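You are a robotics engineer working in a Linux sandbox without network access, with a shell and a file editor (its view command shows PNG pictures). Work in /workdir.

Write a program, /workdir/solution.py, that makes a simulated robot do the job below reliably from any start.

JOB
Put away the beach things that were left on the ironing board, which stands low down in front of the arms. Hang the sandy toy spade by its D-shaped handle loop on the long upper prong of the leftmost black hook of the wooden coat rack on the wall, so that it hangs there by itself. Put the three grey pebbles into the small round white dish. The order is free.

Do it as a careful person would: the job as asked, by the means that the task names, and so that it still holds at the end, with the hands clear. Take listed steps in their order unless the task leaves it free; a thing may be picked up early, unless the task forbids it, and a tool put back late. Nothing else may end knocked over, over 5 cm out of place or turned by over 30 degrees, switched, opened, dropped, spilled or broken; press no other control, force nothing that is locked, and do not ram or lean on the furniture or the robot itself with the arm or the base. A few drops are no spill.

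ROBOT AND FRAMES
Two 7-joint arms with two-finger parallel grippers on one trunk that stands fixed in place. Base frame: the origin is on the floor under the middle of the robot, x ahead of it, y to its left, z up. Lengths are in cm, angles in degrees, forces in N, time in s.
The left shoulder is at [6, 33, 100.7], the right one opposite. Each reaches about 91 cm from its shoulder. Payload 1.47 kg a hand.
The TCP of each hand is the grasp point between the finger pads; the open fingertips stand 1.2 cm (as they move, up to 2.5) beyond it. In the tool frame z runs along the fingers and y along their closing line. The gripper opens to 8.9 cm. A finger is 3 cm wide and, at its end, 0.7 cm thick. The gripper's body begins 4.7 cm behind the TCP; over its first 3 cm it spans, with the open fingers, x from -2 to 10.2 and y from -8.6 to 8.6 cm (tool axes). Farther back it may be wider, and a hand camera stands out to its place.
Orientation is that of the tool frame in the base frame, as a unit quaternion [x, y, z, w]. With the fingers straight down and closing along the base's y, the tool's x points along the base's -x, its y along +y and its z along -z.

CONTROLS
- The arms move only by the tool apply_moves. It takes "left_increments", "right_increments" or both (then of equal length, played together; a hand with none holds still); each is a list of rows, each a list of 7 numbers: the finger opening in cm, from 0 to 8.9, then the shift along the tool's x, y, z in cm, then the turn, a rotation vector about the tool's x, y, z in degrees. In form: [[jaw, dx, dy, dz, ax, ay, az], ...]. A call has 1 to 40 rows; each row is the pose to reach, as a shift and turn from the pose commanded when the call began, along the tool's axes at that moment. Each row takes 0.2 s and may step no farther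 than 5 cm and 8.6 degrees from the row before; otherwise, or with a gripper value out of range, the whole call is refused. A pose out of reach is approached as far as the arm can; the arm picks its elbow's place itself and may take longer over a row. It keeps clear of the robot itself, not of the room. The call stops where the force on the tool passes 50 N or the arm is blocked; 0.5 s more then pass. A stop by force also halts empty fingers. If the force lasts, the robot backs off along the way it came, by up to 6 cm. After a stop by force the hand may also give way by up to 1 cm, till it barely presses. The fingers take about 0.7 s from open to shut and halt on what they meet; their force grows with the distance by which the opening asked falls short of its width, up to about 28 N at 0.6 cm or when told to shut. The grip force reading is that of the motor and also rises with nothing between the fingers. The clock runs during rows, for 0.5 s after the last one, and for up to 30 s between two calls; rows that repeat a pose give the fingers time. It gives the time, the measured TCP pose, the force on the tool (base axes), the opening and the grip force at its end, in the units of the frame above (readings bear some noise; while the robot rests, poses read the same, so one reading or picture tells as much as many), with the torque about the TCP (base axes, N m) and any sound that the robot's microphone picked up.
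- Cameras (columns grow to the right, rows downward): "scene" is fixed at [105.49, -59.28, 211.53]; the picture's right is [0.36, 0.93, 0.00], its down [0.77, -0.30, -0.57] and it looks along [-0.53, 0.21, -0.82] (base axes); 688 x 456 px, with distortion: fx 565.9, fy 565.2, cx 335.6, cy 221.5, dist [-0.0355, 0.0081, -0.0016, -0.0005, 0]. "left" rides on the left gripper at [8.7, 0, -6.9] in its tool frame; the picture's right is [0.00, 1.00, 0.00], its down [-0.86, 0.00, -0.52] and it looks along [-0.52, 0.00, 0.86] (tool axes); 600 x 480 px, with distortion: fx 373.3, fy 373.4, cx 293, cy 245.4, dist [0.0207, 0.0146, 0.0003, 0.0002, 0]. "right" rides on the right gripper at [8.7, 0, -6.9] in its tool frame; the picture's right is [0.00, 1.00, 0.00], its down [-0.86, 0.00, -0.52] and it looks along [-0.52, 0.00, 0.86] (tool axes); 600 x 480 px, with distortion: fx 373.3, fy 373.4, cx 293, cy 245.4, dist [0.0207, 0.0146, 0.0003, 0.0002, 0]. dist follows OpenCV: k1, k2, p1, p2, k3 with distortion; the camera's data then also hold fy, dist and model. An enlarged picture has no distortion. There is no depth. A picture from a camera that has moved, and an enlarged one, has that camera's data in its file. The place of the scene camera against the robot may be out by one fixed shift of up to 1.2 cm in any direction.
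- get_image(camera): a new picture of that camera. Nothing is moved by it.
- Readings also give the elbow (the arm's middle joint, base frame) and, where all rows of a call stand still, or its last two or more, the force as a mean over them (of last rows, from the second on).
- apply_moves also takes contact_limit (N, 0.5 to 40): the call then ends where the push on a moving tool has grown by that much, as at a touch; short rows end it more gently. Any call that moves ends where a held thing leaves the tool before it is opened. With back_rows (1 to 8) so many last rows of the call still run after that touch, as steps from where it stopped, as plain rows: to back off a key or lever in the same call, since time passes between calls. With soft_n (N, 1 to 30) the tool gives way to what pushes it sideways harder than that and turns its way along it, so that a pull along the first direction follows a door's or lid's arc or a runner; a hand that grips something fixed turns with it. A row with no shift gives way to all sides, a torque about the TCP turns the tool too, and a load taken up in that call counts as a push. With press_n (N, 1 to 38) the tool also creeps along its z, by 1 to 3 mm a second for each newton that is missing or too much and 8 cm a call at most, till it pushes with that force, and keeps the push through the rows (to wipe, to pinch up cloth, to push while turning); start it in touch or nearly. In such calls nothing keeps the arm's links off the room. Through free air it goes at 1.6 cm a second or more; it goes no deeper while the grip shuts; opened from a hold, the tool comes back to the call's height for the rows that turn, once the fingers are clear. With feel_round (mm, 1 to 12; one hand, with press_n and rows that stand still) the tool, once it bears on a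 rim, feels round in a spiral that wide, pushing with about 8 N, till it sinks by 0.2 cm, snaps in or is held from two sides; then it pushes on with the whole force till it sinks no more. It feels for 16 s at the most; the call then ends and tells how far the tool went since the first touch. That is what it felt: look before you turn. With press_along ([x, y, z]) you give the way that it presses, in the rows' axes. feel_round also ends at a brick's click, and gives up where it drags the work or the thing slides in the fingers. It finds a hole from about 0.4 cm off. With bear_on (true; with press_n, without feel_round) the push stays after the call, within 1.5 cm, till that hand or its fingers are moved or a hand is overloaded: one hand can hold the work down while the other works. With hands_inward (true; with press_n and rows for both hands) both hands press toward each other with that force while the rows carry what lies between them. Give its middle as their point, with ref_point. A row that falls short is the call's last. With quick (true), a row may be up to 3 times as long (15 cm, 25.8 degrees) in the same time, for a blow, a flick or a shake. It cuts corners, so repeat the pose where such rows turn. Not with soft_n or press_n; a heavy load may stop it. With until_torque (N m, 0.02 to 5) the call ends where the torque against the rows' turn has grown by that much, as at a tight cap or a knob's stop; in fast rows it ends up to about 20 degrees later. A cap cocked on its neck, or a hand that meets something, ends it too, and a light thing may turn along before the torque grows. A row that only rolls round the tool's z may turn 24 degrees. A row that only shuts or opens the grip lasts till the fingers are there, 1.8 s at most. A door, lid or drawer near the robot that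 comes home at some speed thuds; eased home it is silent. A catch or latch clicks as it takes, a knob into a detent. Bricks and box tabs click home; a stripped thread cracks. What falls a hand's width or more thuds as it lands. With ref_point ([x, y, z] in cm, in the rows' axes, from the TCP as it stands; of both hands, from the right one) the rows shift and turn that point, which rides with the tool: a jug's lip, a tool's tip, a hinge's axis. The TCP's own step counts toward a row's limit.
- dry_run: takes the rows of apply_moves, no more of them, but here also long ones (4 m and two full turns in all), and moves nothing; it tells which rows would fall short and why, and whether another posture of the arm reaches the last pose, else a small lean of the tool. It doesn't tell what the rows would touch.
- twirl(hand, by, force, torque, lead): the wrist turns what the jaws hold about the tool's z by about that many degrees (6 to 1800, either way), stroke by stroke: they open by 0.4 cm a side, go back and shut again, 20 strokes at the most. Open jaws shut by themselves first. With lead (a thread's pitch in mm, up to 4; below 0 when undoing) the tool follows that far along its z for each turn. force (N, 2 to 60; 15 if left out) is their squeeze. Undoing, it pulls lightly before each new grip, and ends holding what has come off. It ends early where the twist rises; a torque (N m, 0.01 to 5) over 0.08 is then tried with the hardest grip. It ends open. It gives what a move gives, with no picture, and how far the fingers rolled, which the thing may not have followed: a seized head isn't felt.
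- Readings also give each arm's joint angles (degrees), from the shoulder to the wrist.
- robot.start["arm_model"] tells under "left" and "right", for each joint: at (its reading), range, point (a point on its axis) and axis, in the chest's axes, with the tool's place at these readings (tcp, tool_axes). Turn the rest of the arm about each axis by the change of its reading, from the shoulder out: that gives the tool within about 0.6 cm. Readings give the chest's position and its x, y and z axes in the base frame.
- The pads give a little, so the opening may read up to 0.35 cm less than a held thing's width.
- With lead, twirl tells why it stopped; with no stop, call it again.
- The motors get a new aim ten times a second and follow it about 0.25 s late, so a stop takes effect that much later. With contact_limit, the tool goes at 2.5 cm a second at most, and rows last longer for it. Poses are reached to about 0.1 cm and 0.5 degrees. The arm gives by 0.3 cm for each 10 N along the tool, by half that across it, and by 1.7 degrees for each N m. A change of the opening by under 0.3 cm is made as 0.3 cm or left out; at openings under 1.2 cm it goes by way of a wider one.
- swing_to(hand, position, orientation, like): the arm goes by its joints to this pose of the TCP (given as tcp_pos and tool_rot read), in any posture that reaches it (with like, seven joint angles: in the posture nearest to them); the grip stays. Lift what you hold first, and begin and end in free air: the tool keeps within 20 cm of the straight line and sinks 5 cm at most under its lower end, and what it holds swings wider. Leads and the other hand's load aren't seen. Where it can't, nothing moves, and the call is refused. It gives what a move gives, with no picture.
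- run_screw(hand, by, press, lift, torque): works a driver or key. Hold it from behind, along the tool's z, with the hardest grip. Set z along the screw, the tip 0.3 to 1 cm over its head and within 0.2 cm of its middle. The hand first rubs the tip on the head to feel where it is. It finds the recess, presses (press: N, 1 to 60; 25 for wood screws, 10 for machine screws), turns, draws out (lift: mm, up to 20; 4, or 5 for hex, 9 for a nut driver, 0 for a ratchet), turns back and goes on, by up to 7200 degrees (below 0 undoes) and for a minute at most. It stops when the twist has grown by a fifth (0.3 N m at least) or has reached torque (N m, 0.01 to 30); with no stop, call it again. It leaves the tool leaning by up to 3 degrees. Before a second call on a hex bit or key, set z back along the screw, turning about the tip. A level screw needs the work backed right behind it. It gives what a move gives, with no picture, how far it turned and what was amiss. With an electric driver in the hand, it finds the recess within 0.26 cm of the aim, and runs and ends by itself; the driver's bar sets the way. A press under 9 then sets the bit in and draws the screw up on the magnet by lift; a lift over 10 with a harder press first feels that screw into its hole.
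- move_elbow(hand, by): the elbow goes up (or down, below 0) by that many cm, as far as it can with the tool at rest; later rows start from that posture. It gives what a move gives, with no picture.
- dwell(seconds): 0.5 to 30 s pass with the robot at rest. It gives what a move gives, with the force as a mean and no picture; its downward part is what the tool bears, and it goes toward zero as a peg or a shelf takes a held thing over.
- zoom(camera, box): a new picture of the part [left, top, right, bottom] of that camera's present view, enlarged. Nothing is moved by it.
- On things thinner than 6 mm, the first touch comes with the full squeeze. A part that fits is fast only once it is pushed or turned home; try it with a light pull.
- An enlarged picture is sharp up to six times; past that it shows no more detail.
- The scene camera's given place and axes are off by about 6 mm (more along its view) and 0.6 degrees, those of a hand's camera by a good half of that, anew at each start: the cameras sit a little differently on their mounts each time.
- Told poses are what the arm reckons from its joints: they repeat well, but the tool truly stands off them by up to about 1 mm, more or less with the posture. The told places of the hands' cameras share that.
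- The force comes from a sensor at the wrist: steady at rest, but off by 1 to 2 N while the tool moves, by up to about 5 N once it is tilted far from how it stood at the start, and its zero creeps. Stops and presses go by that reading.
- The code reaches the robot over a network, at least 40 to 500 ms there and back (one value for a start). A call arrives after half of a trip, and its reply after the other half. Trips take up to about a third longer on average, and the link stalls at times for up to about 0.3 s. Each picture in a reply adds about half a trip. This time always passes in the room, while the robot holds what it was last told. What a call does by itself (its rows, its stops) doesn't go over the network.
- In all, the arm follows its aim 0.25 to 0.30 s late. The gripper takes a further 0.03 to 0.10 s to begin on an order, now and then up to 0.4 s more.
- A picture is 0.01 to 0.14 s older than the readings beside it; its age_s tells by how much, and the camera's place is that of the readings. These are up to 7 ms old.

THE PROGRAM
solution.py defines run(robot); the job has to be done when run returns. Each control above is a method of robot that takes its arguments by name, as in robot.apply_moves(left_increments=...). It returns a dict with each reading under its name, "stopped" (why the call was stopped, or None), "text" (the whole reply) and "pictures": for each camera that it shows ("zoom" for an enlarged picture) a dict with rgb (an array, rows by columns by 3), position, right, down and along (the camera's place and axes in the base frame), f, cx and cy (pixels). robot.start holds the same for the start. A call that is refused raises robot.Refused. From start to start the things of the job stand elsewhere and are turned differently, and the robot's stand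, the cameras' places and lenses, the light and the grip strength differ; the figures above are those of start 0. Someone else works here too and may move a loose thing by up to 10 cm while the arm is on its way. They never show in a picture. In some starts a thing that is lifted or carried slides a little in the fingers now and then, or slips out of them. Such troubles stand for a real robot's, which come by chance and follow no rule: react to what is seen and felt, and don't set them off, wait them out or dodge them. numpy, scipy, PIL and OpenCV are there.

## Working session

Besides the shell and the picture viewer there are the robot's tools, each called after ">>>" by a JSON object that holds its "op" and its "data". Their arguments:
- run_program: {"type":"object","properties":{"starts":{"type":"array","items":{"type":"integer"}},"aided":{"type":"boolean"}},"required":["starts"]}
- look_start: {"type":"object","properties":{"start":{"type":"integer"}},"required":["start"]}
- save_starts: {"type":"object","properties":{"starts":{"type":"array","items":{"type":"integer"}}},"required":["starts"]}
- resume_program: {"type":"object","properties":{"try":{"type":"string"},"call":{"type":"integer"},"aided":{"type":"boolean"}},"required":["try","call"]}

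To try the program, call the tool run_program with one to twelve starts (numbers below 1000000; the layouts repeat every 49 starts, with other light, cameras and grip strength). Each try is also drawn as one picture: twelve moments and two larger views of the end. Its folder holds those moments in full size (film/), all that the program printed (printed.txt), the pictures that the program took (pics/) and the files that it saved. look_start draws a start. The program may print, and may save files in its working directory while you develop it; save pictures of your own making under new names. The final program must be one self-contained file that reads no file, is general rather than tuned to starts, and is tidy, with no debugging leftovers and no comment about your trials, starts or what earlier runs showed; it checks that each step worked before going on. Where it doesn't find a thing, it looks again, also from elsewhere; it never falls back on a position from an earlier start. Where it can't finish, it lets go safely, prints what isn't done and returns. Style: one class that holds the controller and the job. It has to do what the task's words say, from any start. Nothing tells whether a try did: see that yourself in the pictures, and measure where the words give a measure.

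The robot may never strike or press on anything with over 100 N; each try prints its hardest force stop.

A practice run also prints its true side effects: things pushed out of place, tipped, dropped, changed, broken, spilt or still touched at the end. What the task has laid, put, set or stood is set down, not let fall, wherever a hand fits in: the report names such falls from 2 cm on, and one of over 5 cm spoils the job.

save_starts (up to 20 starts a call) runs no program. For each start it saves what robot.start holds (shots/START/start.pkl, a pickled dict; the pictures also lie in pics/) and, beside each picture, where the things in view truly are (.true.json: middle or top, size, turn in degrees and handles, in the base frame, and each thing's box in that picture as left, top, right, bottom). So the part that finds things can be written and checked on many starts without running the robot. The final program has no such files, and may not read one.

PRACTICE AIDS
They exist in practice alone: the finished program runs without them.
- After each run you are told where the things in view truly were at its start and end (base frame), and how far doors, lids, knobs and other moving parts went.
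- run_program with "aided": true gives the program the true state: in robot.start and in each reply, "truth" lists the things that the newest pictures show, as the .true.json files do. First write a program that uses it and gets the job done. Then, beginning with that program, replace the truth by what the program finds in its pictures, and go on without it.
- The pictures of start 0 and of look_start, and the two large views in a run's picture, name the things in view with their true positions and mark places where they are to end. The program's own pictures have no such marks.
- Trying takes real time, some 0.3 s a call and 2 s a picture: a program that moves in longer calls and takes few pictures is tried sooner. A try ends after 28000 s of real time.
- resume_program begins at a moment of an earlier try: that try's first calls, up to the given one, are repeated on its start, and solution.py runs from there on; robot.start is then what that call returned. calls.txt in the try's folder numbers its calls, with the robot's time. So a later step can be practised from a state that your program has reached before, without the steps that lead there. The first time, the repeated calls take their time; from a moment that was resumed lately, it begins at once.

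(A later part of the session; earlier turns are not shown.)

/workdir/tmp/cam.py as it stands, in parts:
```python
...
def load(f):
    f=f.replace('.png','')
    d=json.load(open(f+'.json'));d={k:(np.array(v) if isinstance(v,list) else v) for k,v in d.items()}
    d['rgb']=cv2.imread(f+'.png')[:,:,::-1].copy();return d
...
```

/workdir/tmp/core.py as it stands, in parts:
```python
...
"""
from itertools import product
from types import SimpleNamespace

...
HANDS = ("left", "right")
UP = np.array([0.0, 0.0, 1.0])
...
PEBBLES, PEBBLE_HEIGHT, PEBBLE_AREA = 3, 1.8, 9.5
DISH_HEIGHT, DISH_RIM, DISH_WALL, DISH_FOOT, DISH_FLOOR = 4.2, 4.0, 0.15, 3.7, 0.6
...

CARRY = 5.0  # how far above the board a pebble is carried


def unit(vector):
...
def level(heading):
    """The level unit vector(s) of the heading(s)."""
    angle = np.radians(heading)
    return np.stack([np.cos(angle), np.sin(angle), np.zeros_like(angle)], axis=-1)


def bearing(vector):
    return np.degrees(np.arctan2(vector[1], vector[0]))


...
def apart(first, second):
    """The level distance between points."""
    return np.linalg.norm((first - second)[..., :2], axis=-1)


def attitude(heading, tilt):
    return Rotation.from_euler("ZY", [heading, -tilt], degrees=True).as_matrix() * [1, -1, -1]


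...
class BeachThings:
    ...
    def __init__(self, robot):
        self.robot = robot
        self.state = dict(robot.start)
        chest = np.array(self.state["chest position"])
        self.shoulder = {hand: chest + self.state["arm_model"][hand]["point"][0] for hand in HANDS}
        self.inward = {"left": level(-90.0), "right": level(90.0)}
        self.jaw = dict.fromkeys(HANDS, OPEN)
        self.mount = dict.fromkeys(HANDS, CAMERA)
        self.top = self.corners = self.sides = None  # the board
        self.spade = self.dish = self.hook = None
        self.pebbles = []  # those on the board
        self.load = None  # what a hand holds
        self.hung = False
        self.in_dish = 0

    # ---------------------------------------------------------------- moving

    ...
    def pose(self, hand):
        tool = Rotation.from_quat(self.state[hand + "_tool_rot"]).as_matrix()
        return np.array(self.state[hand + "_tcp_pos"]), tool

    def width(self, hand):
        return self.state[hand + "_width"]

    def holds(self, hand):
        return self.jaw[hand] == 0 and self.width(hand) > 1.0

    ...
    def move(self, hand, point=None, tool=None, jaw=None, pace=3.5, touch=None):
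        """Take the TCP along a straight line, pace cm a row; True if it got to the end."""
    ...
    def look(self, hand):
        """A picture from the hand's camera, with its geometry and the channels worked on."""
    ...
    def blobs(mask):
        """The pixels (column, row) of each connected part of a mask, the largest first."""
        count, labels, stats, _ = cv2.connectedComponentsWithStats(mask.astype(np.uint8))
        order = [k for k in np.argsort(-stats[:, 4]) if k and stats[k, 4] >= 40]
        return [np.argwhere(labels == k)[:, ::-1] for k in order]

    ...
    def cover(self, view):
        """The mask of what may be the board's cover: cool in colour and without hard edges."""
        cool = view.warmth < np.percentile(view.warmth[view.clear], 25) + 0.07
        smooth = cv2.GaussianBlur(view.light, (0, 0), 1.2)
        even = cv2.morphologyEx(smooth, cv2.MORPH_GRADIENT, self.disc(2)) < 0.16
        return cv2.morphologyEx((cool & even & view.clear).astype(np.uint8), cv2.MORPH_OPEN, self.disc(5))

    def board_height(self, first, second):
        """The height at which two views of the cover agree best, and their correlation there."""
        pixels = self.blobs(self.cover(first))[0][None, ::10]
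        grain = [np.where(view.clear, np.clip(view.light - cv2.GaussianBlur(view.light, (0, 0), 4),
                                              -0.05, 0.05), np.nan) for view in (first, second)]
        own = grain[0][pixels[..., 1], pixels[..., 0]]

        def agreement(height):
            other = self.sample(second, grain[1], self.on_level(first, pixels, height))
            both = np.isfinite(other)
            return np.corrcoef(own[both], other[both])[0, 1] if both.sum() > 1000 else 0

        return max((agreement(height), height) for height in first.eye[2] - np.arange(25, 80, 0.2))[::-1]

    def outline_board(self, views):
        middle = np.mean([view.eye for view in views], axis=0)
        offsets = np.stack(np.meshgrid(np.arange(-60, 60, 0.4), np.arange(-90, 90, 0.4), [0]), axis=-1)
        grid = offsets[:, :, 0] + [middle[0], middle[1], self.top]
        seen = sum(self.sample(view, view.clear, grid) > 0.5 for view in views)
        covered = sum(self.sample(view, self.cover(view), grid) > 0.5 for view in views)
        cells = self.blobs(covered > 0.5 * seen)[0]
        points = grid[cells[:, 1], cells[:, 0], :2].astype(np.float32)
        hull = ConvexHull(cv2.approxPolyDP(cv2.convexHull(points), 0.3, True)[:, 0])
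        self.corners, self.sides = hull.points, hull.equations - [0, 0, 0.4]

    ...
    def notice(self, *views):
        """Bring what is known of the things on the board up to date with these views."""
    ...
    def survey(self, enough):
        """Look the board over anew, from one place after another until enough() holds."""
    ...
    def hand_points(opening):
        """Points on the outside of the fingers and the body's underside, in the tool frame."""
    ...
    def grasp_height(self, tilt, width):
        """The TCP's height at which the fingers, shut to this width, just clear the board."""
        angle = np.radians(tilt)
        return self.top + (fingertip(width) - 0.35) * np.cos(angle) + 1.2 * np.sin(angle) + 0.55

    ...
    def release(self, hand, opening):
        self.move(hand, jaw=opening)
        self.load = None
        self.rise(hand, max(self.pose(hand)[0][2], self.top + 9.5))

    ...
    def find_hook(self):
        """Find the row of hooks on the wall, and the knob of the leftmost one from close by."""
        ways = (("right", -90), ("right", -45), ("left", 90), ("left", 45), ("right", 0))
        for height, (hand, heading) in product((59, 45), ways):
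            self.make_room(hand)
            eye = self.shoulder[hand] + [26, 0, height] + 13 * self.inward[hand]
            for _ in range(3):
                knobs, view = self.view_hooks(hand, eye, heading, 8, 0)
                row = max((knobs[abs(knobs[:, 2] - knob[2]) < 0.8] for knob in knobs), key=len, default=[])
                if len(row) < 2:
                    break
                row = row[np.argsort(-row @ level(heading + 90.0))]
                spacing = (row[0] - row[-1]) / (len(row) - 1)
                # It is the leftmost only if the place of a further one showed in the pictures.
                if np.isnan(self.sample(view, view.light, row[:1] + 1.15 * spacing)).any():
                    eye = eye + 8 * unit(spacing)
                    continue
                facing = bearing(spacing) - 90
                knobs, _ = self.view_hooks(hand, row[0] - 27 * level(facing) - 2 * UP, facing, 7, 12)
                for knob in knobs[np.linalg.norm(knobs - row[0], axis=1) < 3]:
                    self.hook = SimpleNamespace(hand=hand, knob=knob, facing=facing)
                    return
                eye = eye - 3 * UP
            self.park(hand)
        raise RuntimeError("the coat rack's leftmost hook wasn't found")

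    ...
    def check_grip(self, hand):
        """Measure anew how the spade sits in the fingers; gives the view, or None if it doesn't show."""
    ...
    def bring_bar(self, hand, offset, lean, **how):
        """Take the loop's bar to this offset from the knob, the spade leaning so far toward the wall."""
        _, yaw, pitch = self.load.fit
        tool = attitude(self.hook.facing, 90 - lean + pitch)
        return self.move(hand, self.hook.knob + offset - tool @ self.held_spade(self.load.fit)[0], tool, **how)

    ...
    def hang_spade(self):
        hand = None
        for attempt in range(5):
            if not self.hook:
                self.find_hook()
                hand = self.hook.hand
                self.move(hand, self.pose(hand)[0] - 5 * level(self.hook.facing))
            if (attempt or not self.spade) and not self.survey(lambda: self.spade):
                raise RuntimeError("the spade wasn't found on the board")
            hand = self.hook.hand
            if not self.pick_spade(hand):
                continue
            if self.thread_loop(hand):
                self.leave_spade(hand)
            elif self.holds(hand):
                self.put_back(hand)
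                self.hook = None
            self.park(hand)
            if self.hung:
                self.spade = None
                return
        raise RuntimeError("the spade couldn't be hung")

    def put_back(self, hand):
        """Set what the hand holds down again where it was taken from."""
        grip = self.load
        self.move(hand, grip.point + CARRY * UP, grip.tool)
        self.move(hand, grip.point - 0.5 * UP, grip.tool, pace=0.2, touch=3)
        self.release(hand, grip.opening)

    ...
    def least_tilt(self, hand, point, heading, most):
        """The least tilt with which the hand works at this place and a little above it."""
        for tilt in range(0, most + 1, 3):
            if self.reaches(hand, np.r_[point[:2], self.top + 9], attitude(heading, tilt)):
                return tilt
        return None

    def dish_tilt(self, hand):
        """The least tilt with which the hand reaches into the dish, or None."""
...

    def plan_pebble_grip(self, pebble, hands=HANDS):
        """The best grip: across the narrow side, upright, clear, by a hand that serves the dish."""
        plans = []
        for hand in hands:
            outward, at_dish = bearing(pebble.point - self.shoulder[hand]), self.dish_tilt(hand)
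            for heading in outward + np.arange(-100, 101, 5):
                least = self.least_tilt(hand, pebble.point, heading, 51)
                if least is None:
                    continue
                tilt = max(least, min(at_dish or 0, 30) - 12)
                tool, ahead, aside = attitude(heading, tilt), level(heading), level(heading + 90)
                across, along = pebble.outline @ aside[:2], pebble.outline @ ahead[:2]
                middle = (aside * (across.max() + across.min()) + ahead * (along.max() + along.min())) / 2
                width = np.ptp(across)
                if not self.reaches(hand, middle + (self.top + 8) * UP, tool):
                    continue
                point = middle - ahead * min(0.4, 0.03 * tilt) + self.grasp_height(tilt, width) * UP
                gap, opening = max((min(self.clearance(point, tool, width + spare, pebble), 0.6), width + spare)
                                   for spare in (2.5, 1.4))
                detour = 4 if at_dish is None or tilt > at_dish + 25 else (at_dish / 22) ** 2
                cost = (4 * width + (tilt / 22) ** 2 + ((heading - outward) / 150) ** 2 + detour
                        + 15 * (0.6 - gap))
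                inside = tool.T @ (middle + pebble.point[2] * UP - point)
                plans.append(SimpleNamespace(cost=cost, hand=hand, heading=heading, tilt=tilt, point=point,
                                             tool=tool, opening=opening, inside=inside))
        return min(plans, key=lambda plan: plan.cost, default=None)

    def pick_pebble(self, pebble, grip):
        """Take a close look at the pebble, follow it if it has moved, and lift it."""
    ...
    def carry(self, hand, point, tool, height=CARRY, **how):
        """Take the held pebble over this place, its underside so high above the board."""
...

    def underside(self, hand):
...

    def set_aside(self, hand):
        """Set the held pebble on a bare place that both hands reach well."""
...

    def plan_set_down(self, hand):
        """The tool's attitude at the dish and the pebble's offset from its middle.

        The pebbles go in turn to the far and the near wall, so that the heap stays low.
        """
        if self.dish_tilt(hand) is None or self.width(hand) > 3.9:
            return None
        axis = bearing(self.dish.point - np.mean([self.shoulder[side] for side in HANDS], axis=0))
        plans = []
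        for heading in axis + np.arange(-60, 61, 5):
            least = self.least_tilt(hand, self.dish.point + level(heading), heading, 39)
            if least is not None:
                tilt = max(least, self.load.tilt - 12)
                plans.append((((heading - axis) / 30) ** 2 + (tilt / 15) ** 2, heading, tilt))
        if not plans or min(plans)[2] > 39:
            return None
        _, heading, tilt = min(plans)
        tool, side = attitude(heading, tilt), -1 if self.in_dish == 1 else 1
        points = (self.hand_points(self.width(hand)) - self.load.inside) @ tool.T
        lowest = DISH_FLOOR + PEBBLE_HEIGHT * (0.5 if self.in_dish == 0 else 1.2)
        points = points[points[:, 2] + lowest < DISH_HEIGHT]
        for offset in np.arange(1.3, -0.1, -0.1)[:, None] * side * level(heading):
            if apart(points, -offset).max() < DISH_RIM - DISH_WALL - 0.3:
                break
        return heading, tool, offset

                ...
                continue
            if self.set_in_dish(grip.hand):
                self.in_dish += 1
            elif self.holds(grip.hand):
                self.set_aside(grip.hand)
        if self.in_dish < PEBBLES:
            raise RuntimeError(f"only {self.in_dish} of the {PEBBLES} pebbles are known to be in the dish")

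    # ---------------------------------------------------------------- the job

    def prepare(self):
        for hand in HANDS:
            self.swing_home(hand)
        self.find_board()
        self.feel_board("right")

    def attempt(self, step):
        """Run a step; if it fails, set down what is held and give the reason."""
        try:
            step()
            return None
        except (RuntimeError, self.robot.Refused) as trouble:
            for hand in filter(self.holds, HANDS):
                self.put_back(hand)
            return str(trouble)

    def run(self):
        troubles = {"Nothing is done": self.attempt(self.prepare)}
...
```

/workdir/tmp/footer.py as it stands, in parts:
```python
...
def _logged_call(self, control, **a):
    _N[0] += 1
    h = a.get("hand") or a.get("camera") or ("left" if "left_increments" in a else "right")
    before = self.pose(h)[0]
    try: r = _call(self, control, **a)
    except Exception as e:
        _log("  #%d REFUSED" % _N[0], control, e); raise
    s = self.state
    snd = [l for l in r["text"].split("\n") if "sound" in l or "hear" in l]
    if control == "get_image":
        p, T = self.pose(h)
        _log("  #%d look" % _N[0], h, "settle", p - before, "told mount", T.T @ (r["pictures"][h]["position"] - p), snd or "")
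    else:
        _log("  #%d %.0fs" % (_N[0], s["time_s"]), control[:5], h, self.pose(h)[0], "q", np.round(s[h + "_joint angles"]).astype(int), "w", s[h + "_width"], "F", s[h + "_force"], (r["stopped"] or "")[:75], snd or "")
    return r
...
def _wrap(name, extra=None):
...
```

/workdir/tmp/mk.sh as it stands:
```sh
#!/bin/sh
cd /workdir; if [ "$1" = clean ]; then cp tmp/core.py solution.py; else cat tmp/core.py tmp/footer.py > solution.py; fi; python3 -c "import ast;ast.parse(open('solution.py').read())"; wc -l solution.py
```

View /workdir/tmp/o.png

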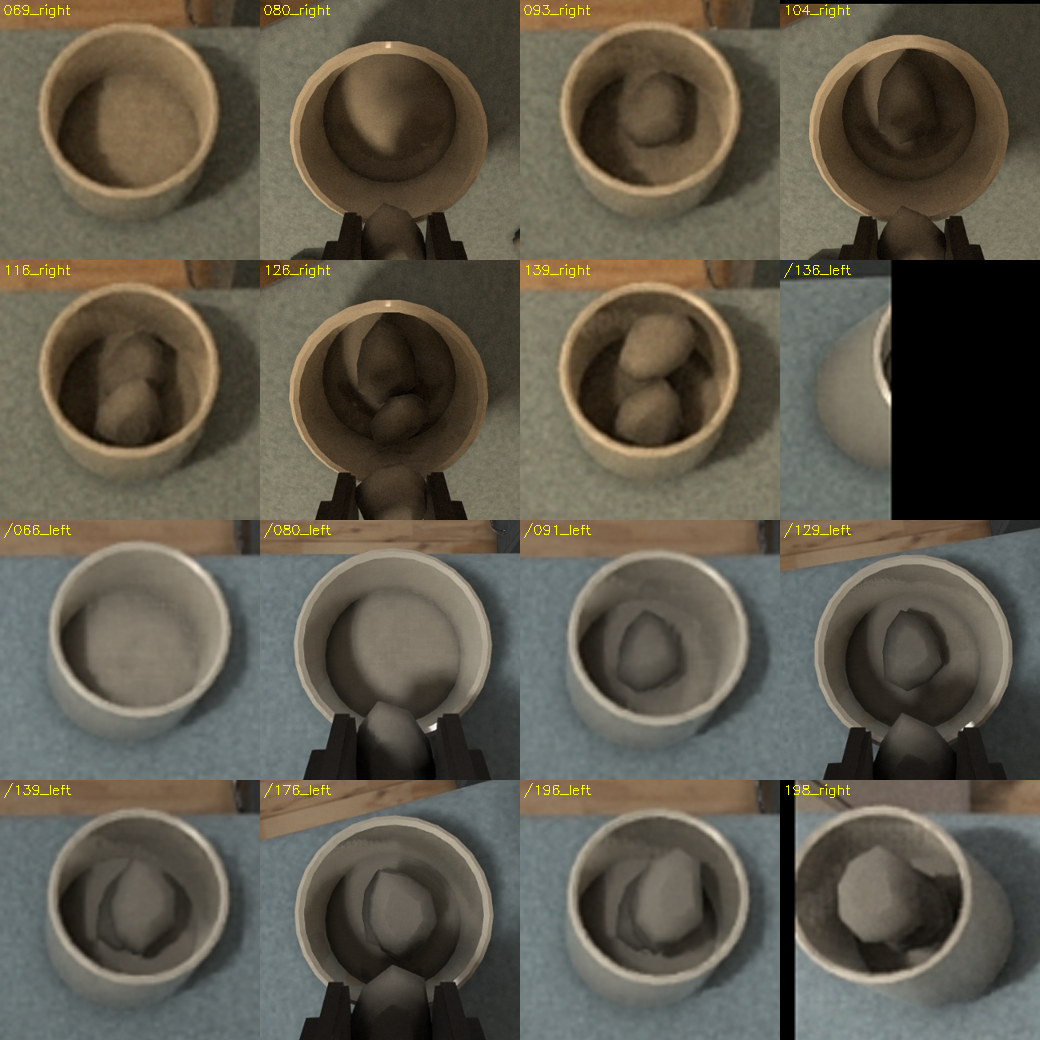

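```bash
cd /workdir; cp tmp/core.py tmp/core_v1.py; python3 - <<'E'
import re
s=open('tmp/core.py').read()
def rep(a,b,n=1):
    global s
    assert s.count(a)==n,(a,s.count(a))
    s=s.replace(a,b)

rep('''        self.hung = False
        self.in_dish = 0
''','''        self.hung = False
        self.put_away = 0  # pebbles that were set into the dish
        self.heap = 0  # pebbles that the dish may hold, as they aren't on the board
''')
rep('''        count, labels, stats, _ = cv2.connectedComponentsWithStats''','''        _, labels, stats, _ = cv2.connectedComponentsWithStats''')
rep('''        pixels = self.blobs(self.cover(first))[0][None, ::10]
''','''        patches = self.blobs(self.cover(first))
        if not patches:
            return 0, 0
        pixels = patches[0][None, ::10]
''')
rep('''        cells = self.blobs(covered > 0.5 * seen)[0]
        points = grid[cells[:, 1], cells[:, 0], :2].astype(np.float32)
''','''        patches = self.blobs(covered > 0.5 * seen)
        if not patches:
            raise RuntimeError("the ironing board's outline wasn't found")
        points = grid[patches[0][:, 1], patches[0][:, 0], :2].astype(np.float32)
''')
rep('''        _, yaw, pitch = self.load.fit
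        tool = attitude(self.hook.facing, 90 - lean + pitch)
''','''        tool = attitude(self.hook.facing, 90 - lean + self.load.fit[2])
''')
rep('''        hand = None
        for attempt in range(5):
            if not self.hook:
                self.find_hook()
                hand = self.hook.hand
                self.move(hand, self.pose(hand)[0] - 5 * level(self.hook.facing))
''','''        for attempt in range(5):
            if not self.hook:
                self.find_hook()
''')
rep('''                    self.hook = SimpleNamespace(hand=hand, knob=knob, facing=facing)
                    return
''','''                    self.hook = SimpleNamespace(hand=hand, knob=knob, facing=facing)
                    self.move(hand, self.pose(hand)[0] - 5 * level(facing))
                    return
''')
rep('''                point = middle - ahead * min(0.4, 0.03 * tilt) + self.grasp_height(tilt, width) * UP
''','''                # The pebble juts out of the fingers toward the wall of the dish that it is bound for.
                lead = 0.4 if self.wall_side() > 0 else min(0.4, 0.035 * tilt - 0.65)
                point = middle - lead * ahead + self.grasp_height(tilt, width) * UP
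''')
rep('''                plans.append(SimpleNamespace(cost=cost, hand=hand, heading=heading, tilt=tilt, point=point,
                                             tool=tool, opening=opening, inside=inside))
''','''                plans.append(SimpleNamespace(cost=cost, hand=hand, tilt=tilt, point=point, tool=tool,
                                             opening=opening, inside=inside, length=np.ptp(along)))
''')
a=s.index('    def plan_set_down(self, hand):');b=s.index('    # ---------------------------------------------------------------- the job')
s=s[:a]+'''    def wall_side(self):
        """The pebbles go in turn to the dish's far wall (1) and near wall (-1): that keeps the heap low."""
        return -1 if self.heap == 1 else 1

    def dish_attitude(self, hand):
        """The heading and tilt with which the held pebble goes into the dish, or None."""
        if self.dish_tilt(hand) is None or self.width(hand) > 3.9:
            return None
        axis = bearing(self.dish.point - np.mean([self.shoulder[side] for side in HANDS], axis=0))
        plans = []
        for heading in axis + np.arange(-60, 61, 5):
            least = self.least_tilt(hand, self.dish.point + level(heading), heading, 39)
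            if least is not None:
                tilt = max(least, self.load.tilt - 15)
                plans.append((((heading - axis) / 30) ** 2 + (tilt / 15) ** 2, heading, tilt))
        return min(plans)[1:] if plans else None

    def place_in_dish(self, hand, heading, tilt, side):
        """The place nearest to the far or near wall where pebble and fingers go down past the rim."""
        tool, way = attitude(heading, tilt), side * level(heading)
        points = (self.hand_points(self.width(hand)) - self.load.inside) @ tool.T
        points = points[points[:, 2] + PEBBLE_HEIGHT / 2 + HEAP_TOP[self.heap] - 0.4 < DISH_HEIGHT]
        points = np.vstack([points, way * (self.load.length / 2 + 0.1)])
        offsets = np.arange(1.6, -0.8, -0.1)[:, None] * way
        spread = apart(points, -offsets[:, None]).max(axis=1)
        return self.dish.point + offsets[np.argmin(np.maximum(spread, DISH_RIM - DISH_WALL - 0.3))]

    def sight_dish(self, hand):
        """Carry the pebble up to the dish and measure where that stands; gives the dish_attitude."""
        farther = False
        for _ in range(5):
            plan, expected = self.dish_attitude(hand), self.dish
            if plan is None:
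                return None
            back, height = (10, CARRY + 9) if farther else (4.5, CARRY)
            if not self.carry(hand, expected.point - back * level(plan[0]), attitude(*plan), height):
                return None
            self.notice(self.look(hand))
            found = self.dish is not expected
            if found and not farther and apart(self.dish.point, expected.point) < 2:
                return self.dish_attitude(hand)
            if farther and not found:
                return None
            farther = not found
        return None

    def set_in_dish(self, hand):
        """Lower the held pebble into the dish till it touches, and let go; True if that was done.

        Where it touches too high, the other wall is tried, and then the lower of the two.
        """
        felt = {self.wall_side(): -np.inf, -self.wall_side(): -np.inf}
        for slack in (0, 0, 0.9):
            side, plan = min(felt, key=felt.get), self.sight_dish(hand)
            if plan is None:
                return False
            place, tool = self.place_in_dish(hand, *plan, side), attitude(*plan)
            if not self.carry(hand, place, tool, pace=1.5):
                return False
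            touched = not self.carry(hand, place, tool, DISH_FLOOR - 0.35, pace=0.15, touch=2.5)
            felt[side] = self.underside(hand) if touched else np.inf
            if not self.holds(hand) or felt[side] < HEAP_TOP[self.heap] + slack:
                self.release(hand, max(self.width(hand), 3.0) + 0.6)
                return True
            self.carry(hand, place, tool, pace=1.0)
        return False

    def gather_pebbles(self):
        for _ in range(4 * PEBBLES + 2):
            self.survey(lambda: self.dish and len(self.pebbles) + self.put_away >= PEBBLES)
            if not self.dish:
                raise RuntimeError("the dish wasn't found")
            self.heap = max(0, PEBBLES - len(self.pebbles))
            self.put_away = min(self.put_away, self.heap)
            if not self.pebbles:
                break
            choices = [(pebble, self.plan_pebble_grip(pebble)) for pebble in self.pebbles]
            choices = [choice for choice in choices if choice[1]]
            if not choices or all(self.dish_tilt(hand) is None for hand in HANDS):
                raise RuntimeError("the dish or a pebble is out of reach")
            pebble, grip = min(choices, key=lambda choice: choice[1].cost)
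            if not self.pick_pebble(pebble, grip):
                continue
            if self.set_in_dish(grip.hand):
                self.put_away += 1
            elif self.holds(grip.hand):
                self.set_aside(grip.hand)
        if self.put_away < PEBBLES:
            raise RuntimeError(f"only {self.put_away} of the {PEBBLES} are known to be in the dish")

'''+s[b:]
rep('''CARRY = 5.0  # how far above the board a pebble is carried
''','''CARRY = 5.0  # how far above the board a pebble is carried
HEAP_TOP = (1.6, 2.4, 3.5)  # how far above it, at most, each pebble should touch in the dish
''')
rep('''        """Run a step; if it fails, set down what is held and give the reason."""
        try:
            step()
            return None
        except (RuntimeError, self.robot.Refused) as trouble:
            for hand in filter(self.holds, HANDS):
                self.put_back(hand)
            return str(trouble)
''','''        """Run a step; if it fails, set down what is held and give the reason."""
        try:
            step()
            return None
        except (RuntimeError, self.robot.Refused) as trouble:
            for hand in filter(self.holds, HANDS):
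                with suppress(self.robot.Refused):
                    self.put_back(hand)
            return str(trouble)
''')
rep('''from itertools import product
''','''from contextlib import suppress
from itertools import product
''')
open('tmp/core.py','w').write(s)

f=open('tmp/footer.py').read()
f=f.replace("plan_set_down","dish_attitude")
f=f.replace('''(r["stopped"] or "")[:75], snd or "")''','''(r["stopped"] or "")[:75], snd or "", _gap(self))''')
f+='''_wrap("place_in_dish", lambda s, *a: s.dish.point)
def _gap(self):
    if not self.hung: return ""
    p, T = self.pose("right"); el = np.array(self.state["right_elbow"]); w = p - 24.7 * T[:, 2]
    arm = np.vstack([np.linspace(self.shoulder["right"], el, 20), np.linspace(el, w, 20), np.linspace(w, p, 10)])
    b = self.hook.knob + [0, -2.6, -1.8]
    sp = np.linspace(b, b + 33.7 * np.array([0, .39, -.92]), 30)
    return "gap %.1f" % np.linalg.norm(arm[:, None] - sp, axis=-1).min()
'''
open('tmp/footer.py','w').write(f)
E
tmp/mk.sh
cat > tmp/lg.sh <<'E'
#!/bin/sh
# short digest of run logs
for d in "$@"; do echo "== $d $(tail -n 40 $d/log.txt | grep -o '^  #[0-9]* [0-9]*s' | tail -1) mingap $(grep -o 'gap [0-9.]*$' $d/log.txt | sort -k2 -n | head -1)"; grep -E "^release|RAISED|REFUSED|^set_aside|^put_back|^(grasp|pick_|thread|spade_hangs|set_in|prong).*False|check_grip.*None|left the|sound|hear|blocked" $d/log.txt | sed 's/ q \[[^]]*\]//' | cut -c1-170; done
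E
chmod +x tmp/lg.sh; tmp/lg.sh runs/015_start14
```

```text
1084 solution.py
== runs/015_start14   #114 218s mingap 
release underside 0.63 rel dish [ 1.04 -0.37  1.53]
release underside 2.14 rel dish [-0.94  0.31  3.04]
release underside 3.69 rel dish [ 0.98 -0.29  4.59]
```

>>> {"op": "run_program", "data": {"starts": [8,12,19,27,29,39,2,3]}}

```text
start 8: the program ran to its end; ended at 380 s after 168 calls; force stops 0; side effects: none; picture: runs/016_start8/film.png
truly, at the start (base frame, cm): sand spade middle [60.0, -6.5, 88.7], turned 0.0 degrees; left coat rack hook top [40.0, -64.5, 161.8], turned 180.0 degrees; beach pebble middle [87.1, -8.3, 88.8], turned -161.0 degrees; ramekin middle [82.6, 6.7, 90.0], turned 76.0 degrees; beach pebble middle [71.9, 19.5, 88.8], turned -5.0 degrees; beach pebble middle [83.6, -16.2, 88.8], turned -7.0 degrees; right key safe code wheel middle [53.6, -63.3, 128.5], turned to 0.0 degrees (shut 0.0, open 324.0); key safe door middle [58.0, -63.4, 120.2], turned to -0.0 degrees (shut 0.0, open 95.0); middle key safe code wheel middle [58.0, -63.3, 128.5], turned to 0.0 degrees (shut 0.0, open 324.0); left key safe code wheel middle [62.4, -63.3, 128.5], turned to 0.0 degrees (shut 0.0, open 324.0)
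truly, at the end (base frame, cm): sand spade middle [39.8, -58.4, 148.1], turned 2.0 degrees; left coat rack hook top [40.0, -64.5, 161.8], turned 180.0 degrees; beach pebble middle [83.8, 6.5, 91.0], turned 163.0 degrees; ramekin middle [82.5, 6.7, 90.0], turned 75.0 degrees; beach pebble middle [83.9, 6.8, 89.4], turned 5.0 degrees; beach pebble middle [80.9, 5.6, 89.7], turned -15.0 degrees; right key safe code wheel middle [53.6, -63.3, 128.5], turned to 0.0 degrees (shut 0.0, open 324.0); middle key safe code wheel middle [58.0, -63.3, 128.5], turned to 0.0 degrees (shut 0.0, open 324.0); key safe door middle [58.0, -63.4, 120.2], turned to -0.0 degrees (shut 0.0, open 95.0); left key safe code wheel middle [62.4, -63.3, 128.5], turned to 0.0 degrees (shut 0.0, open 324.0)
truly, parts that move: right key safe code wheel turns from 0 (shut) to 324 (open) degrees: 0 at the start, 0 to 0 on the way, 0 at the end; key safe door turns from 0 (shut) to 95 (open) degrees: -0 at the start, -0 to -0 on the way, -0 at the end; middle key safe code wheel turns from 0 (shut) to 324 (open) degrees: 0 at the start, 0 to 0 on the way, 0 at the end; left key safe code wheel turns from 0 (shut) to 324 (open) degrees: 0 at the start, 0 to 0 on the way, 0 at the end
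The spade hangs on the leftmost hook and the pebbles are in the dish.

start 12: the program ran to its end; ended at 347 s after 157 calls; force stops 0; side effects: none; picture: runs/016_start12/film.png
truly, at the start (base frame, cm): sand spade middle [60.0, -1.5, 88.7], turned 0.0 degrees; left coat rack hook top [40.0, -59.5, 161.8], turned 180.0 degrees; beach pebble middle [74.5, -12.8, 88.8], turned -94.0 degrees; ramekin middle [83.2, 12.2, 90.0], turned -128.0 degrees; beach pebble middle [57.3, 29.1, 88.8], turned -164.0 degrees; beach pebble middle [83.3, -12.4, 88.8], turned -177.0 degrees; right key safe code wheel middle [53.6, -58.3, 128.5], turned to 0.0 degrees (shut 0.0, open 324.0); key safe door middle [58.0, -58.4, 120.2], turned to -0.0 degrees (shut 0.0, open 95.0); middle key safe code wheel middle [58.0, -58.3, 128.5], turned to 0.0 degrees (shut 0.0, open 324.0); spare key middle [56.4, -61.8, 116.1], turned -90.0 degrees; shoe dryer wall switch middle [31.4, -63.6, 99.7], turned to 7.0 degrees (shut -7.0, open 7.0); left key safe code wheel middle [62.4, -58.3, 128.5], turned to 0.0 degrees (shut 0.0, open 324.0)
truly, at the end (base frame, cm): sand spade middle [40.0, -53.4, 148.1], turned 0.0 degrees; left coat rack hook top [40.0, -59.5, 161.8], turned 180.0 degrees; beach pebble middle [81.2, 11.7, 89.9], turned 134.0 degrees; ramekin middle [83.1, 12.1, 90.0], turned -128.0 degrees; beach pebble middle [84.3, 12.0, 89.4], turned -176.0 degrees; beach pebble middle [83.7, 14.4, 89.9], turned 160.0 degrees; right key safe code wheel middle [53.6, -58.3, 128.5], turned to 0.0 degrees (shut 0.0, open 324.0); key safe door middle [58.0, -58.4, 120.2], turned to -0.0 degrees (shut 0.0, open 95.0); middle key safe code wheel middle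 [58.0, -58.3, 128.5], turned to 0.0 degrees (shut 0.0, open 324.0); spare key middle [56.4, -61.8, 116.1], turned -90.0 degrees; left key safe code wheel middle [62.4, -58.3, 128.5], turned to 0.0 degrees (shut 0.0, open 324.0); shoe dryer wall switch middle [31.4, -63.6, 99.7], turned to 7.0 degrees (shut -7.0, open 7.0)
truly, parts that move: right key safe code wheel turns from 0 (shut) to 324 (open) degrees: 0 at the start, 0 to 0 on the way, 0 at the end; key safe door turns from 0 (shut) to 95 (open) degrees: -0 at the start, -0 to -0 on the way, -0 at the end; middle key safe code wheel turns from 0 (shut) to 324 (open) degrees: 0 at the start, 0 to 0 on the way, 0 at the end; shoe dryer wall switch turns from -7 (shut) to 7 (open) degrees: 7 at the start, 7 to 7 on the way, 7 at the end; left key safe code wheel turns from 0 (shut) to 324 (open) degrees: 0 at the start, 0 to 0 on the way, 0 at the end
The spade hangs on the leftmost hook and the pebbles are in the dish.

start 19: the program ran to its end; ended at 301 s after 146 calls; force stops 0; side effects: none; picture: runs/016_start19/film.png
truly, at the start (base frame, cm): sand spade middle [60.0, -1.5, 88.7], turned 0.0 degrees; left coat rack hook top [40.0, -59.5, 161.8], turned 180.0 degrees; beach pebble middle [72.8, -9.3, 88.8], turned -79.0 degrees; ramekin middle [80.7, 19.0, 90.0], turned -91.0 degrees; beach pebble middle [85.2, 8.2, 88.8], turned -99.0 degrees; beach pebble middle [86.7, -6.5, 88.8], turned -148.0 degrees; right key safe code wheel middle [53.6, -58.3, 128.5], turned to 0.0 degrees (shut 0.0, open 324.0); key safe door middle [58.0, -58.4, 120.2], turned to -0.0 degrees (shut 0.0, open 95.0); middle key safe code wheel middle [58.0, -58.3, 128.5], turned to 0.0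 degrees (shut 0.0, open 324.0); left key safe code wheel middle [62.4, -58.3, 128.5], turned to 0.0 degrees (shut 0.0, open 324.0)
truly, at the end (base frame, cm): sand spade middle [40.2, -53.9, 148.0], turned 0.0 degrees; left coat rack hook top [40.0, -59.5, 161.8], turned 180.0 degrees; beach pebble middle [81.9, 18.7, 89.4], turned -38.0 degrees; ramekin middle [81.0, 18.8, 90.0], turned -93.0 degrees; beach pebble middle [79.1, 18.1, 90.1], turned -17.0 degrees; beach pebble middle [81.7, 21.0, 90.0], turned 156.0 degrees; right key safe code wheel middle [53.6, -58.3, 128.5], turned to 0.0 degrees (shut 0.0, open 324.0); middle key safe code wheel middle [58.0, -58.3, 128.5], turned to 0.0 degrees (shut 0.0, open 324.0); key safe door middle [58.0, -58.4, 120.2], turned to -0.0 degrees (shut 0.0, open 95.0); left key safe code wheel middle [62.4, -58.3, 128.5], turned to 0.0 degrees (shut 0.0, open 324.0)
truly, parts that move: right key safe code wheel turns from 0 (shut) to 324 (open) degrees: 0 at the start, 0 to 0 on the way, 0 at the end; key safe door turns from 0 (shut) to 95 (open) degrees: -0 at the start, -0 to -0 on the way, -0 at the end; middle key safe code wheel turns from 0 (shut) to 324 (open) degrees: 0 at the start, 0 to 0 on the way, 0 at the end; left key safe code wheel turns from 0 (shut) to 324 (open) degrees: 0 at the start, 0 to 0 on the way, 0 at the end
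The spade hangs on the leftmost hook and the pebbles are in the dish.

start 27: the program ran to its end; ended at 393 s after 178 calls; force stops 0; side effects: none; picture: runs/016_start27/film.png
truly, at the start (base frame, cm): sand spade middle [60.0, -1.5, 88.7], turned 0.0 degrees; left coat rack hook top [40.0, -59.5, 161.8], turned 180.0 degrees; beach pebble middle [82.8, -13.0, 88.8], turned 179.0 degrees; ramekin middle [81.1, 10.3, 90.0], turned -25.0 degrees; beach pebble middle [74.4, 31.5, 88.8], turned 133.0 degrees; beach pebble middle [71.2, -18.7, 88.8], turned 164.0 degrees; right key safe code wheel middle [53.6, -58.3, 128.5], turned to 0.0 degrees (shut 0.0, open 324.0); key safe door middle [58.0, -58.4, 120.2], turned to -0.0 degrees (shut 0.0, open 95.0); middle key safe code wheel middle [58.0, -58.3, 128.5], turned to 0.0 degrees (shut 0.0, open 324.0); left key safe code wheel middle [62.4, -58.3, 128.5], turned to 0.0 degrees (shut 0.0, open 324.0)
truly, at the end (base frame, cm): sand spade middle [40.1, -53.3, 148.1], turned -1.0 degrees; left coat rack hook top [40.0, -59.5, 161.8], turned 180.0 degrees; beach pebble middle [79.4, 8.6, 89.8], turned 142.0 degrees; ramekin middle [80.9, 10.3, 90.0], turned -26.0 degrees; beach pebble middle [82.1, 9.9, 89.4], turned 179.0 degrees; beach pebble middle [79.3, 11.7, 89.7], turned -139.0 degrees; right key safe code wheel middle [53.6, -58.3, 128.5], turned to 0.0 degrees (shut 0.0, open 324.0); key safe door middle [58.0, -58.4, 120.2], turned to -0.0 degrees (shut 0.0, open 95.0); middle key safe code wheel middle [58.0, -58.3, 128.5], turned to 0.0 degrees (shut 0.0, open 324.0); left key safe code wheel middle [62.4, -58.3, 128.5], turned to 0.0 degrees (shut 0.0, open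 324.0)
truly, parts that move: right key safe code wheel turns from 0 (shut) to 324 (open) degrees: 0 at the start, 0 to 0 on the way, 0 at the end; key safe door turns from 0 (shut) to 95 (open) degrees: -0 at the start, -0 to -0 on the way, -0 at the end; middle key safe code wheel turns from 0 (shut) to 324 (open) degrees: 0 at the start, 0 to 0 on the way, 0 at the end; left key safe code wheel turns from 0 (shut) to 324 (open) degrees: 0 at the start, 0 to 0 on the way, 0 at the end
The spade hangs on the leftmost hook and the pebbles are in the dish.

start 29: the program ran to its end; ended at 931 s after 472 calls; force stops 0; side effects: none; picture: runs/016_start29/film.png
truly, at the start (base frame, cm): sand spade middle [60.0, -1.5, 88.7], turned 0.0 degrees; left coat rack hook top [40.0, -59.5, 161.8], turned 180.0 degrees; beach pebble middle [86.2, -10.8, 88.8], turned 63.0 degrees; ramekin middle [81.6, 8.9, 90.0], turned -167.0 degrees; beach pebble middle [78.5, 23.7, 88.8], turned -115.0 degrees; beach pebble middle [84.7, -21.0, 88.8], turned -85.0 degrees; right key safe code wheel middle [53.6, -58.3, 128.5], turned to 0.0 degrees (shut 0.0, open 324.0); key safe door middle [58.0, -58.4, 120.2], turned to -0.0 degrees (shut 0.0, open 95.0); middle key safe code wheel middle [58.0, -58.3, 128.5], turned to 0.0 degrees (shut 0.0, open 324.0); left key safe code wheel middle [62.4, -58.3, 128.5], turned to 0.0 degrees (shut 0.0, open 324.0)
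truly, at the end (base frame, cm): sand spade middle [40.0, -53.3, 148.1], turned 0.0 degrees; left coat rack hook top [40.0, -59.5, 161.8], turned 180.0 degrees; beach pebble middle [86.2, -10.8, 88.8], turned 62.0 degrees; ramekin middle [81.6, 8.8, 90.0], turned -168.0 degrees; beach pebble middle [82.8, 8.4, 89.4], turned 179.0 degrees; beach pebble middle [84.7, -21.0, 88.8], turned -85.0 degrees; right key safe code wheel middle [53.6, -58.3, 128.5], turned to 0.0 degrees (shut 0.0, open 324.0); key safe door middle [58.0, -58.4, 120.2], turned to -0.0 degrees (shut 0.0, open 95.0); middle key safe code wheel middle [58.0, -58.3, 128.5], turned to 0.0 degrees (shut 0.0, open 324.0); left key safe code wheel middle [62.4, -58.3, 128.5], turned to 0.0 degrees (shut 0.0, open 324.0)
truly, parts that move: right key safe code wheel turns from 0 (shut) to 324 (open) degrees: 0 at the start, 0 to 0 on the way, 0 at the end; key safe door turns from 0 (shut) to 95 (open) degrees: -0 at the start, -0 to -0 on the way, -0 at the end; middle key safe code wheel turns from 0 (shut) to 324 (open) degrees: 0 at the start, 0 to 0 on the way, 0 at the end; left key safe code wheel turns from 0 (shut) to 324 (open) degrees: 0 at the start, 0 to 0 on the way, 0 at the end
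Not all pebbles are put away: only 0 of the 3 are known to be in the dish.

start 39: the program ran to its end; ended at 420 s after 211 calls; force stops 0; side effects: none; picture: runs/016_start39/film.png
truly, at the start (base frame, cm): sand spade middle [55.0, -1.5, 88.7], turned 0.0 degrees; left coat rack hook top [35.0, -59.5, 161.8], turned 180.0 degrees; beach pebble middle [74.5, 0.1, 88.8], turned 89.0 degrees; ramekin middle [74.1, 21.8, 90.0], turned -72.0 degrees; beach pebble middle [80.3, -1.9, 88.8], turned -134.0 degrees; beach pebble middle [70.0, -21.0, 88.8], turned -114.0 degrees; right key safe code wheel middle [48.6, -58.3, 128.5], turned to 0.0 degrees (shut 0.0, open 324.0); key safe door middle [53.0, -58.4, 120.2], turned to -0.0 degrees (shut 0.0, open 95.0); middle key safe code wheel middle [53.0, -58.3, 128.5], turned to 0.0 degrees (shut 0.0, open 324.0); left key safe code wheel middle [57.4, -58.3, 128.5], turned to 0.0 degrees (shut 0.0, open 324.0)
truly, at the end (base frame, cm): sand spade middle [35.1, -60.1, 145.8], turned 8.0 degrees; left coat rack hook top [35.0, -59.5, 161.8], turned 180.0 degrees; beach pebble middle [75.5, 21.6, 89.4], turned 170.0 degrees; ramekin middle [74.2, 21.6, 90.0], turned -72.0 degrees; beach pebble middle [75.7, 21.9, 91.1], turned -151.0 degrees; beach pebble middle [72.3, 21.4, 89.9], turned -120.0 degrees; right key safe code wheel middle [48.6, -58.3, 128.5], turned to 0.0 degrees (shut 0.0, open 324.0); key safe door middle [53.0, -58.4, 120.2], turned to -0.0 degrees (shut 0.0, open 95.0); middle key safe code wheel middle [53.0, -58.3, 128.5], turned to 0.0 degrees (shut 0.0, open 324.0); left key safe code wheel middle [57.4, -58.3, 128.5], turned to 0.0 degrees (shut 0.0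, open 324.0)
truly, parts that move: right key safe code wheel turns from 0 (shut) to 324 (open) degrees: 0 at the start, 0 to 0 on the way, 0 at the end; key safe door turns from 0 (shut) to 95 (open) degrees: -0 at the start, -0 to -0 on the way, -0 at the end; middle key safe code wheel turns from 0 (shut) to 324 (open) degrees: 0 at the start, 0 to 0 on the way, 0 at the end; left key safe code wheel turns from 0 (shut) to 324 (open) degrees: 0 at the start, 0 to 0 on the way, 0 at the end
The spade hangs on the leftmost hook and the pebbles are in the dish.

start 2: the program ran to its end; ended at 219 s after 111 calls; force stops 0; side effects: none; picture: runs/016_start2/film.png
truly, at the start (base frame, cm): sand spade middle [40.0, -16.5, 88.7], turned 0.0 degrees; left coat rack hook top [20.0, -74.5, 161.8], turned 180.0 degrees; beach pebble middle [60.2, -31.0, 88.8], turned 75.0 degrees; ramekin middle [53.9, -12.7, 90.0], turned 16.0 degrees; beach pebble middle [58.2, -3.6, 88.8], turned -67.0 degrees; beach pebble middle [63.6, -20.4, 88.8], turned 37.0 degrees; right key safe code wheel middle [33.6, -73.3, 128.5], turned to 0.0 degrees (shut 0.0, open 324.0); key safe door middle [38.0, -73.4, 120.2], turned to -0.0 degrees (shut 0.0, open 95.0); middle key safe code wheel middle [38.0, -73.3, 128.5], turned to 0.0 degrees (shut 0.0, open 324.0); left key safe code wheel middle [42.4, -73.3, 128.5], turned to 0.0 degrees (shut 0.0, open 324.0)
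truly, at the end (base frame, cm): sand spade middle [19.2, -68.0, 148.2], turned 6.0 degrees; left coat rack hook top [20.0, -74.5, 161.8], turned 180.0 degrees; beach pebble middle [55.3, -12.9, 91.1], turned 153.0 degrees; ramekin middle [54.0, -12.8, 90.0], turned 15.0 degrees; beach pebble middle [55.5, -13.2, 89.4], turned -8.0 degrees; beach pebble middle [52.2, -13.4, 89.8], turned -28.0 degrees; right key safe code wheel middle [33.6, -73.3, 128.5], turned to 0.0 degrees (shut 0.0, open 324.0); middle key safe code wheel middle [38.0, -73.3, 128.5], turned to 0.0 degrees (shut 0.0, open 324.0); key safe door middle [38.0, -73.4, 120.2], turned to -0.0 degrees (shut 0.0, open 95.0); left key safe code wheel middle [42.4, -73.3, 128.5], turned to 0.0 degrees (shut 0.0, open 324.0)
truly, parts that move: right key safe code wheel turns from 0 (shut) to 324 (open) degrees: 0 at the start, 0 to 0 on the way, 0 at the end; key safe door turns from 0 (shut) to 95 (open) degrees: -0 at the start, -0 to -0 on the way, -0 at the end; middle key safe code wheel turns from 0 (shut) to 324 (open) degrees: 0 at the start, 0 to 0 on the way, 0 at the end; left key safe code wheel turns from 0 (shut) to 324 (open) degrees: 0 at the start, 0 to 0 on the way, 0 at the end
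The spade hangs on the leftmost hook and the pebbles are in the dish.

start 3: the program ran to its end; ended at 217 s after 115 calls; force stops 0; side effects: none; picture: runs/016_start3/film.png
truly, at the start (base frame, cm): sand spade middle [55.0, -1.5, 88.7], turned 0.0 degrees; left coat rack hook top [35.0, -59.5, 161.8], turned 180.0 degrees; beach pebble middle [71.9, -15.5, 88.8], turned -154.0 degrees; ramekin middle [66.5, 10.0, 90.0], turned -80.0 degrees; beach pebble middle [60.4, 32.3, 88.8], turned 173.0 degrees; beach pebble middle [65.7, -12.7, 88.8], turned -96.0 degrees; right key safe code wheel middle [48.6, -58.3, 128.5], turned to 0.0 degrees (shut 0.0, open 324.0); key safe door middle [53.0, -58.4, 120.2], turned to -0.0 degrees (shut 0.0, open 95.0); middle key safe code wheel middle [53.0, -58.3, 128.5], turned to 0.0 degrees (shut 0.0, open 324.0); left key safe code wheel middle [57.4, -58.3, 128.5], turned to 0.0 degrees (shut 0.0, open 324.0)
truly, at the end (base frame, cm): sand spade middle [35.0, -53.3, 148.1], turned -3.0 degrees; left coat rack hook top [35.0, -59.5, 161.8], turned 180.0 degrees; beach pebble middle [64.8, 8.9, 89.9], turned 153.0 degrees; ramekin middle [66.5, 9.9, 90.0], turned -80.0 degrees; beach pebble middle [67.9, 9.9, 89.4], turned -161.0 degrees; beach pebble middle [66.3, 11.6, 89.9], turned -166.0 degrees; right key safe code wheel middle [48.6, -58.3, 128.5], turned to 0.0 degrees (shut 0.0, open 324.0); middle key safe code wheel middle [53.0, -58.3, 128.5], turned to 0.0 degrees (shut 0.0, open 324.0); key safe door middle [53.0, -58.4, 120.2], turned to -0.0 degrees (shut 0.0, open 95.0); left key safe code wheel middle [57.4, -58.3, 128.5], turned to 0.0 degrees (shut 0.0, open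 324.0)
truly, parts that move: right key safe code wheel turns from 0 (shut) to 324 (open) degrees: 0 at the start, 0 to 0 on the way, 0 at the end; key safe door turns from 0 (shut) to 95 (open) degrees: -0 at the start, -0 to -0 on the way, -0 at the end; middle key safe code wheel turns from 0 (shut) to 324 (open) degrees: 0 at the start, 0 to 0 on the way, 0 at the end; left key safe code wheel turns from 0 (shut) to 324 (open) degrees: 0 at the start, 0 to 0 on the way, 0 at the end
The spade hangs on the leftmost hook and the pebbles are in the dish.
```

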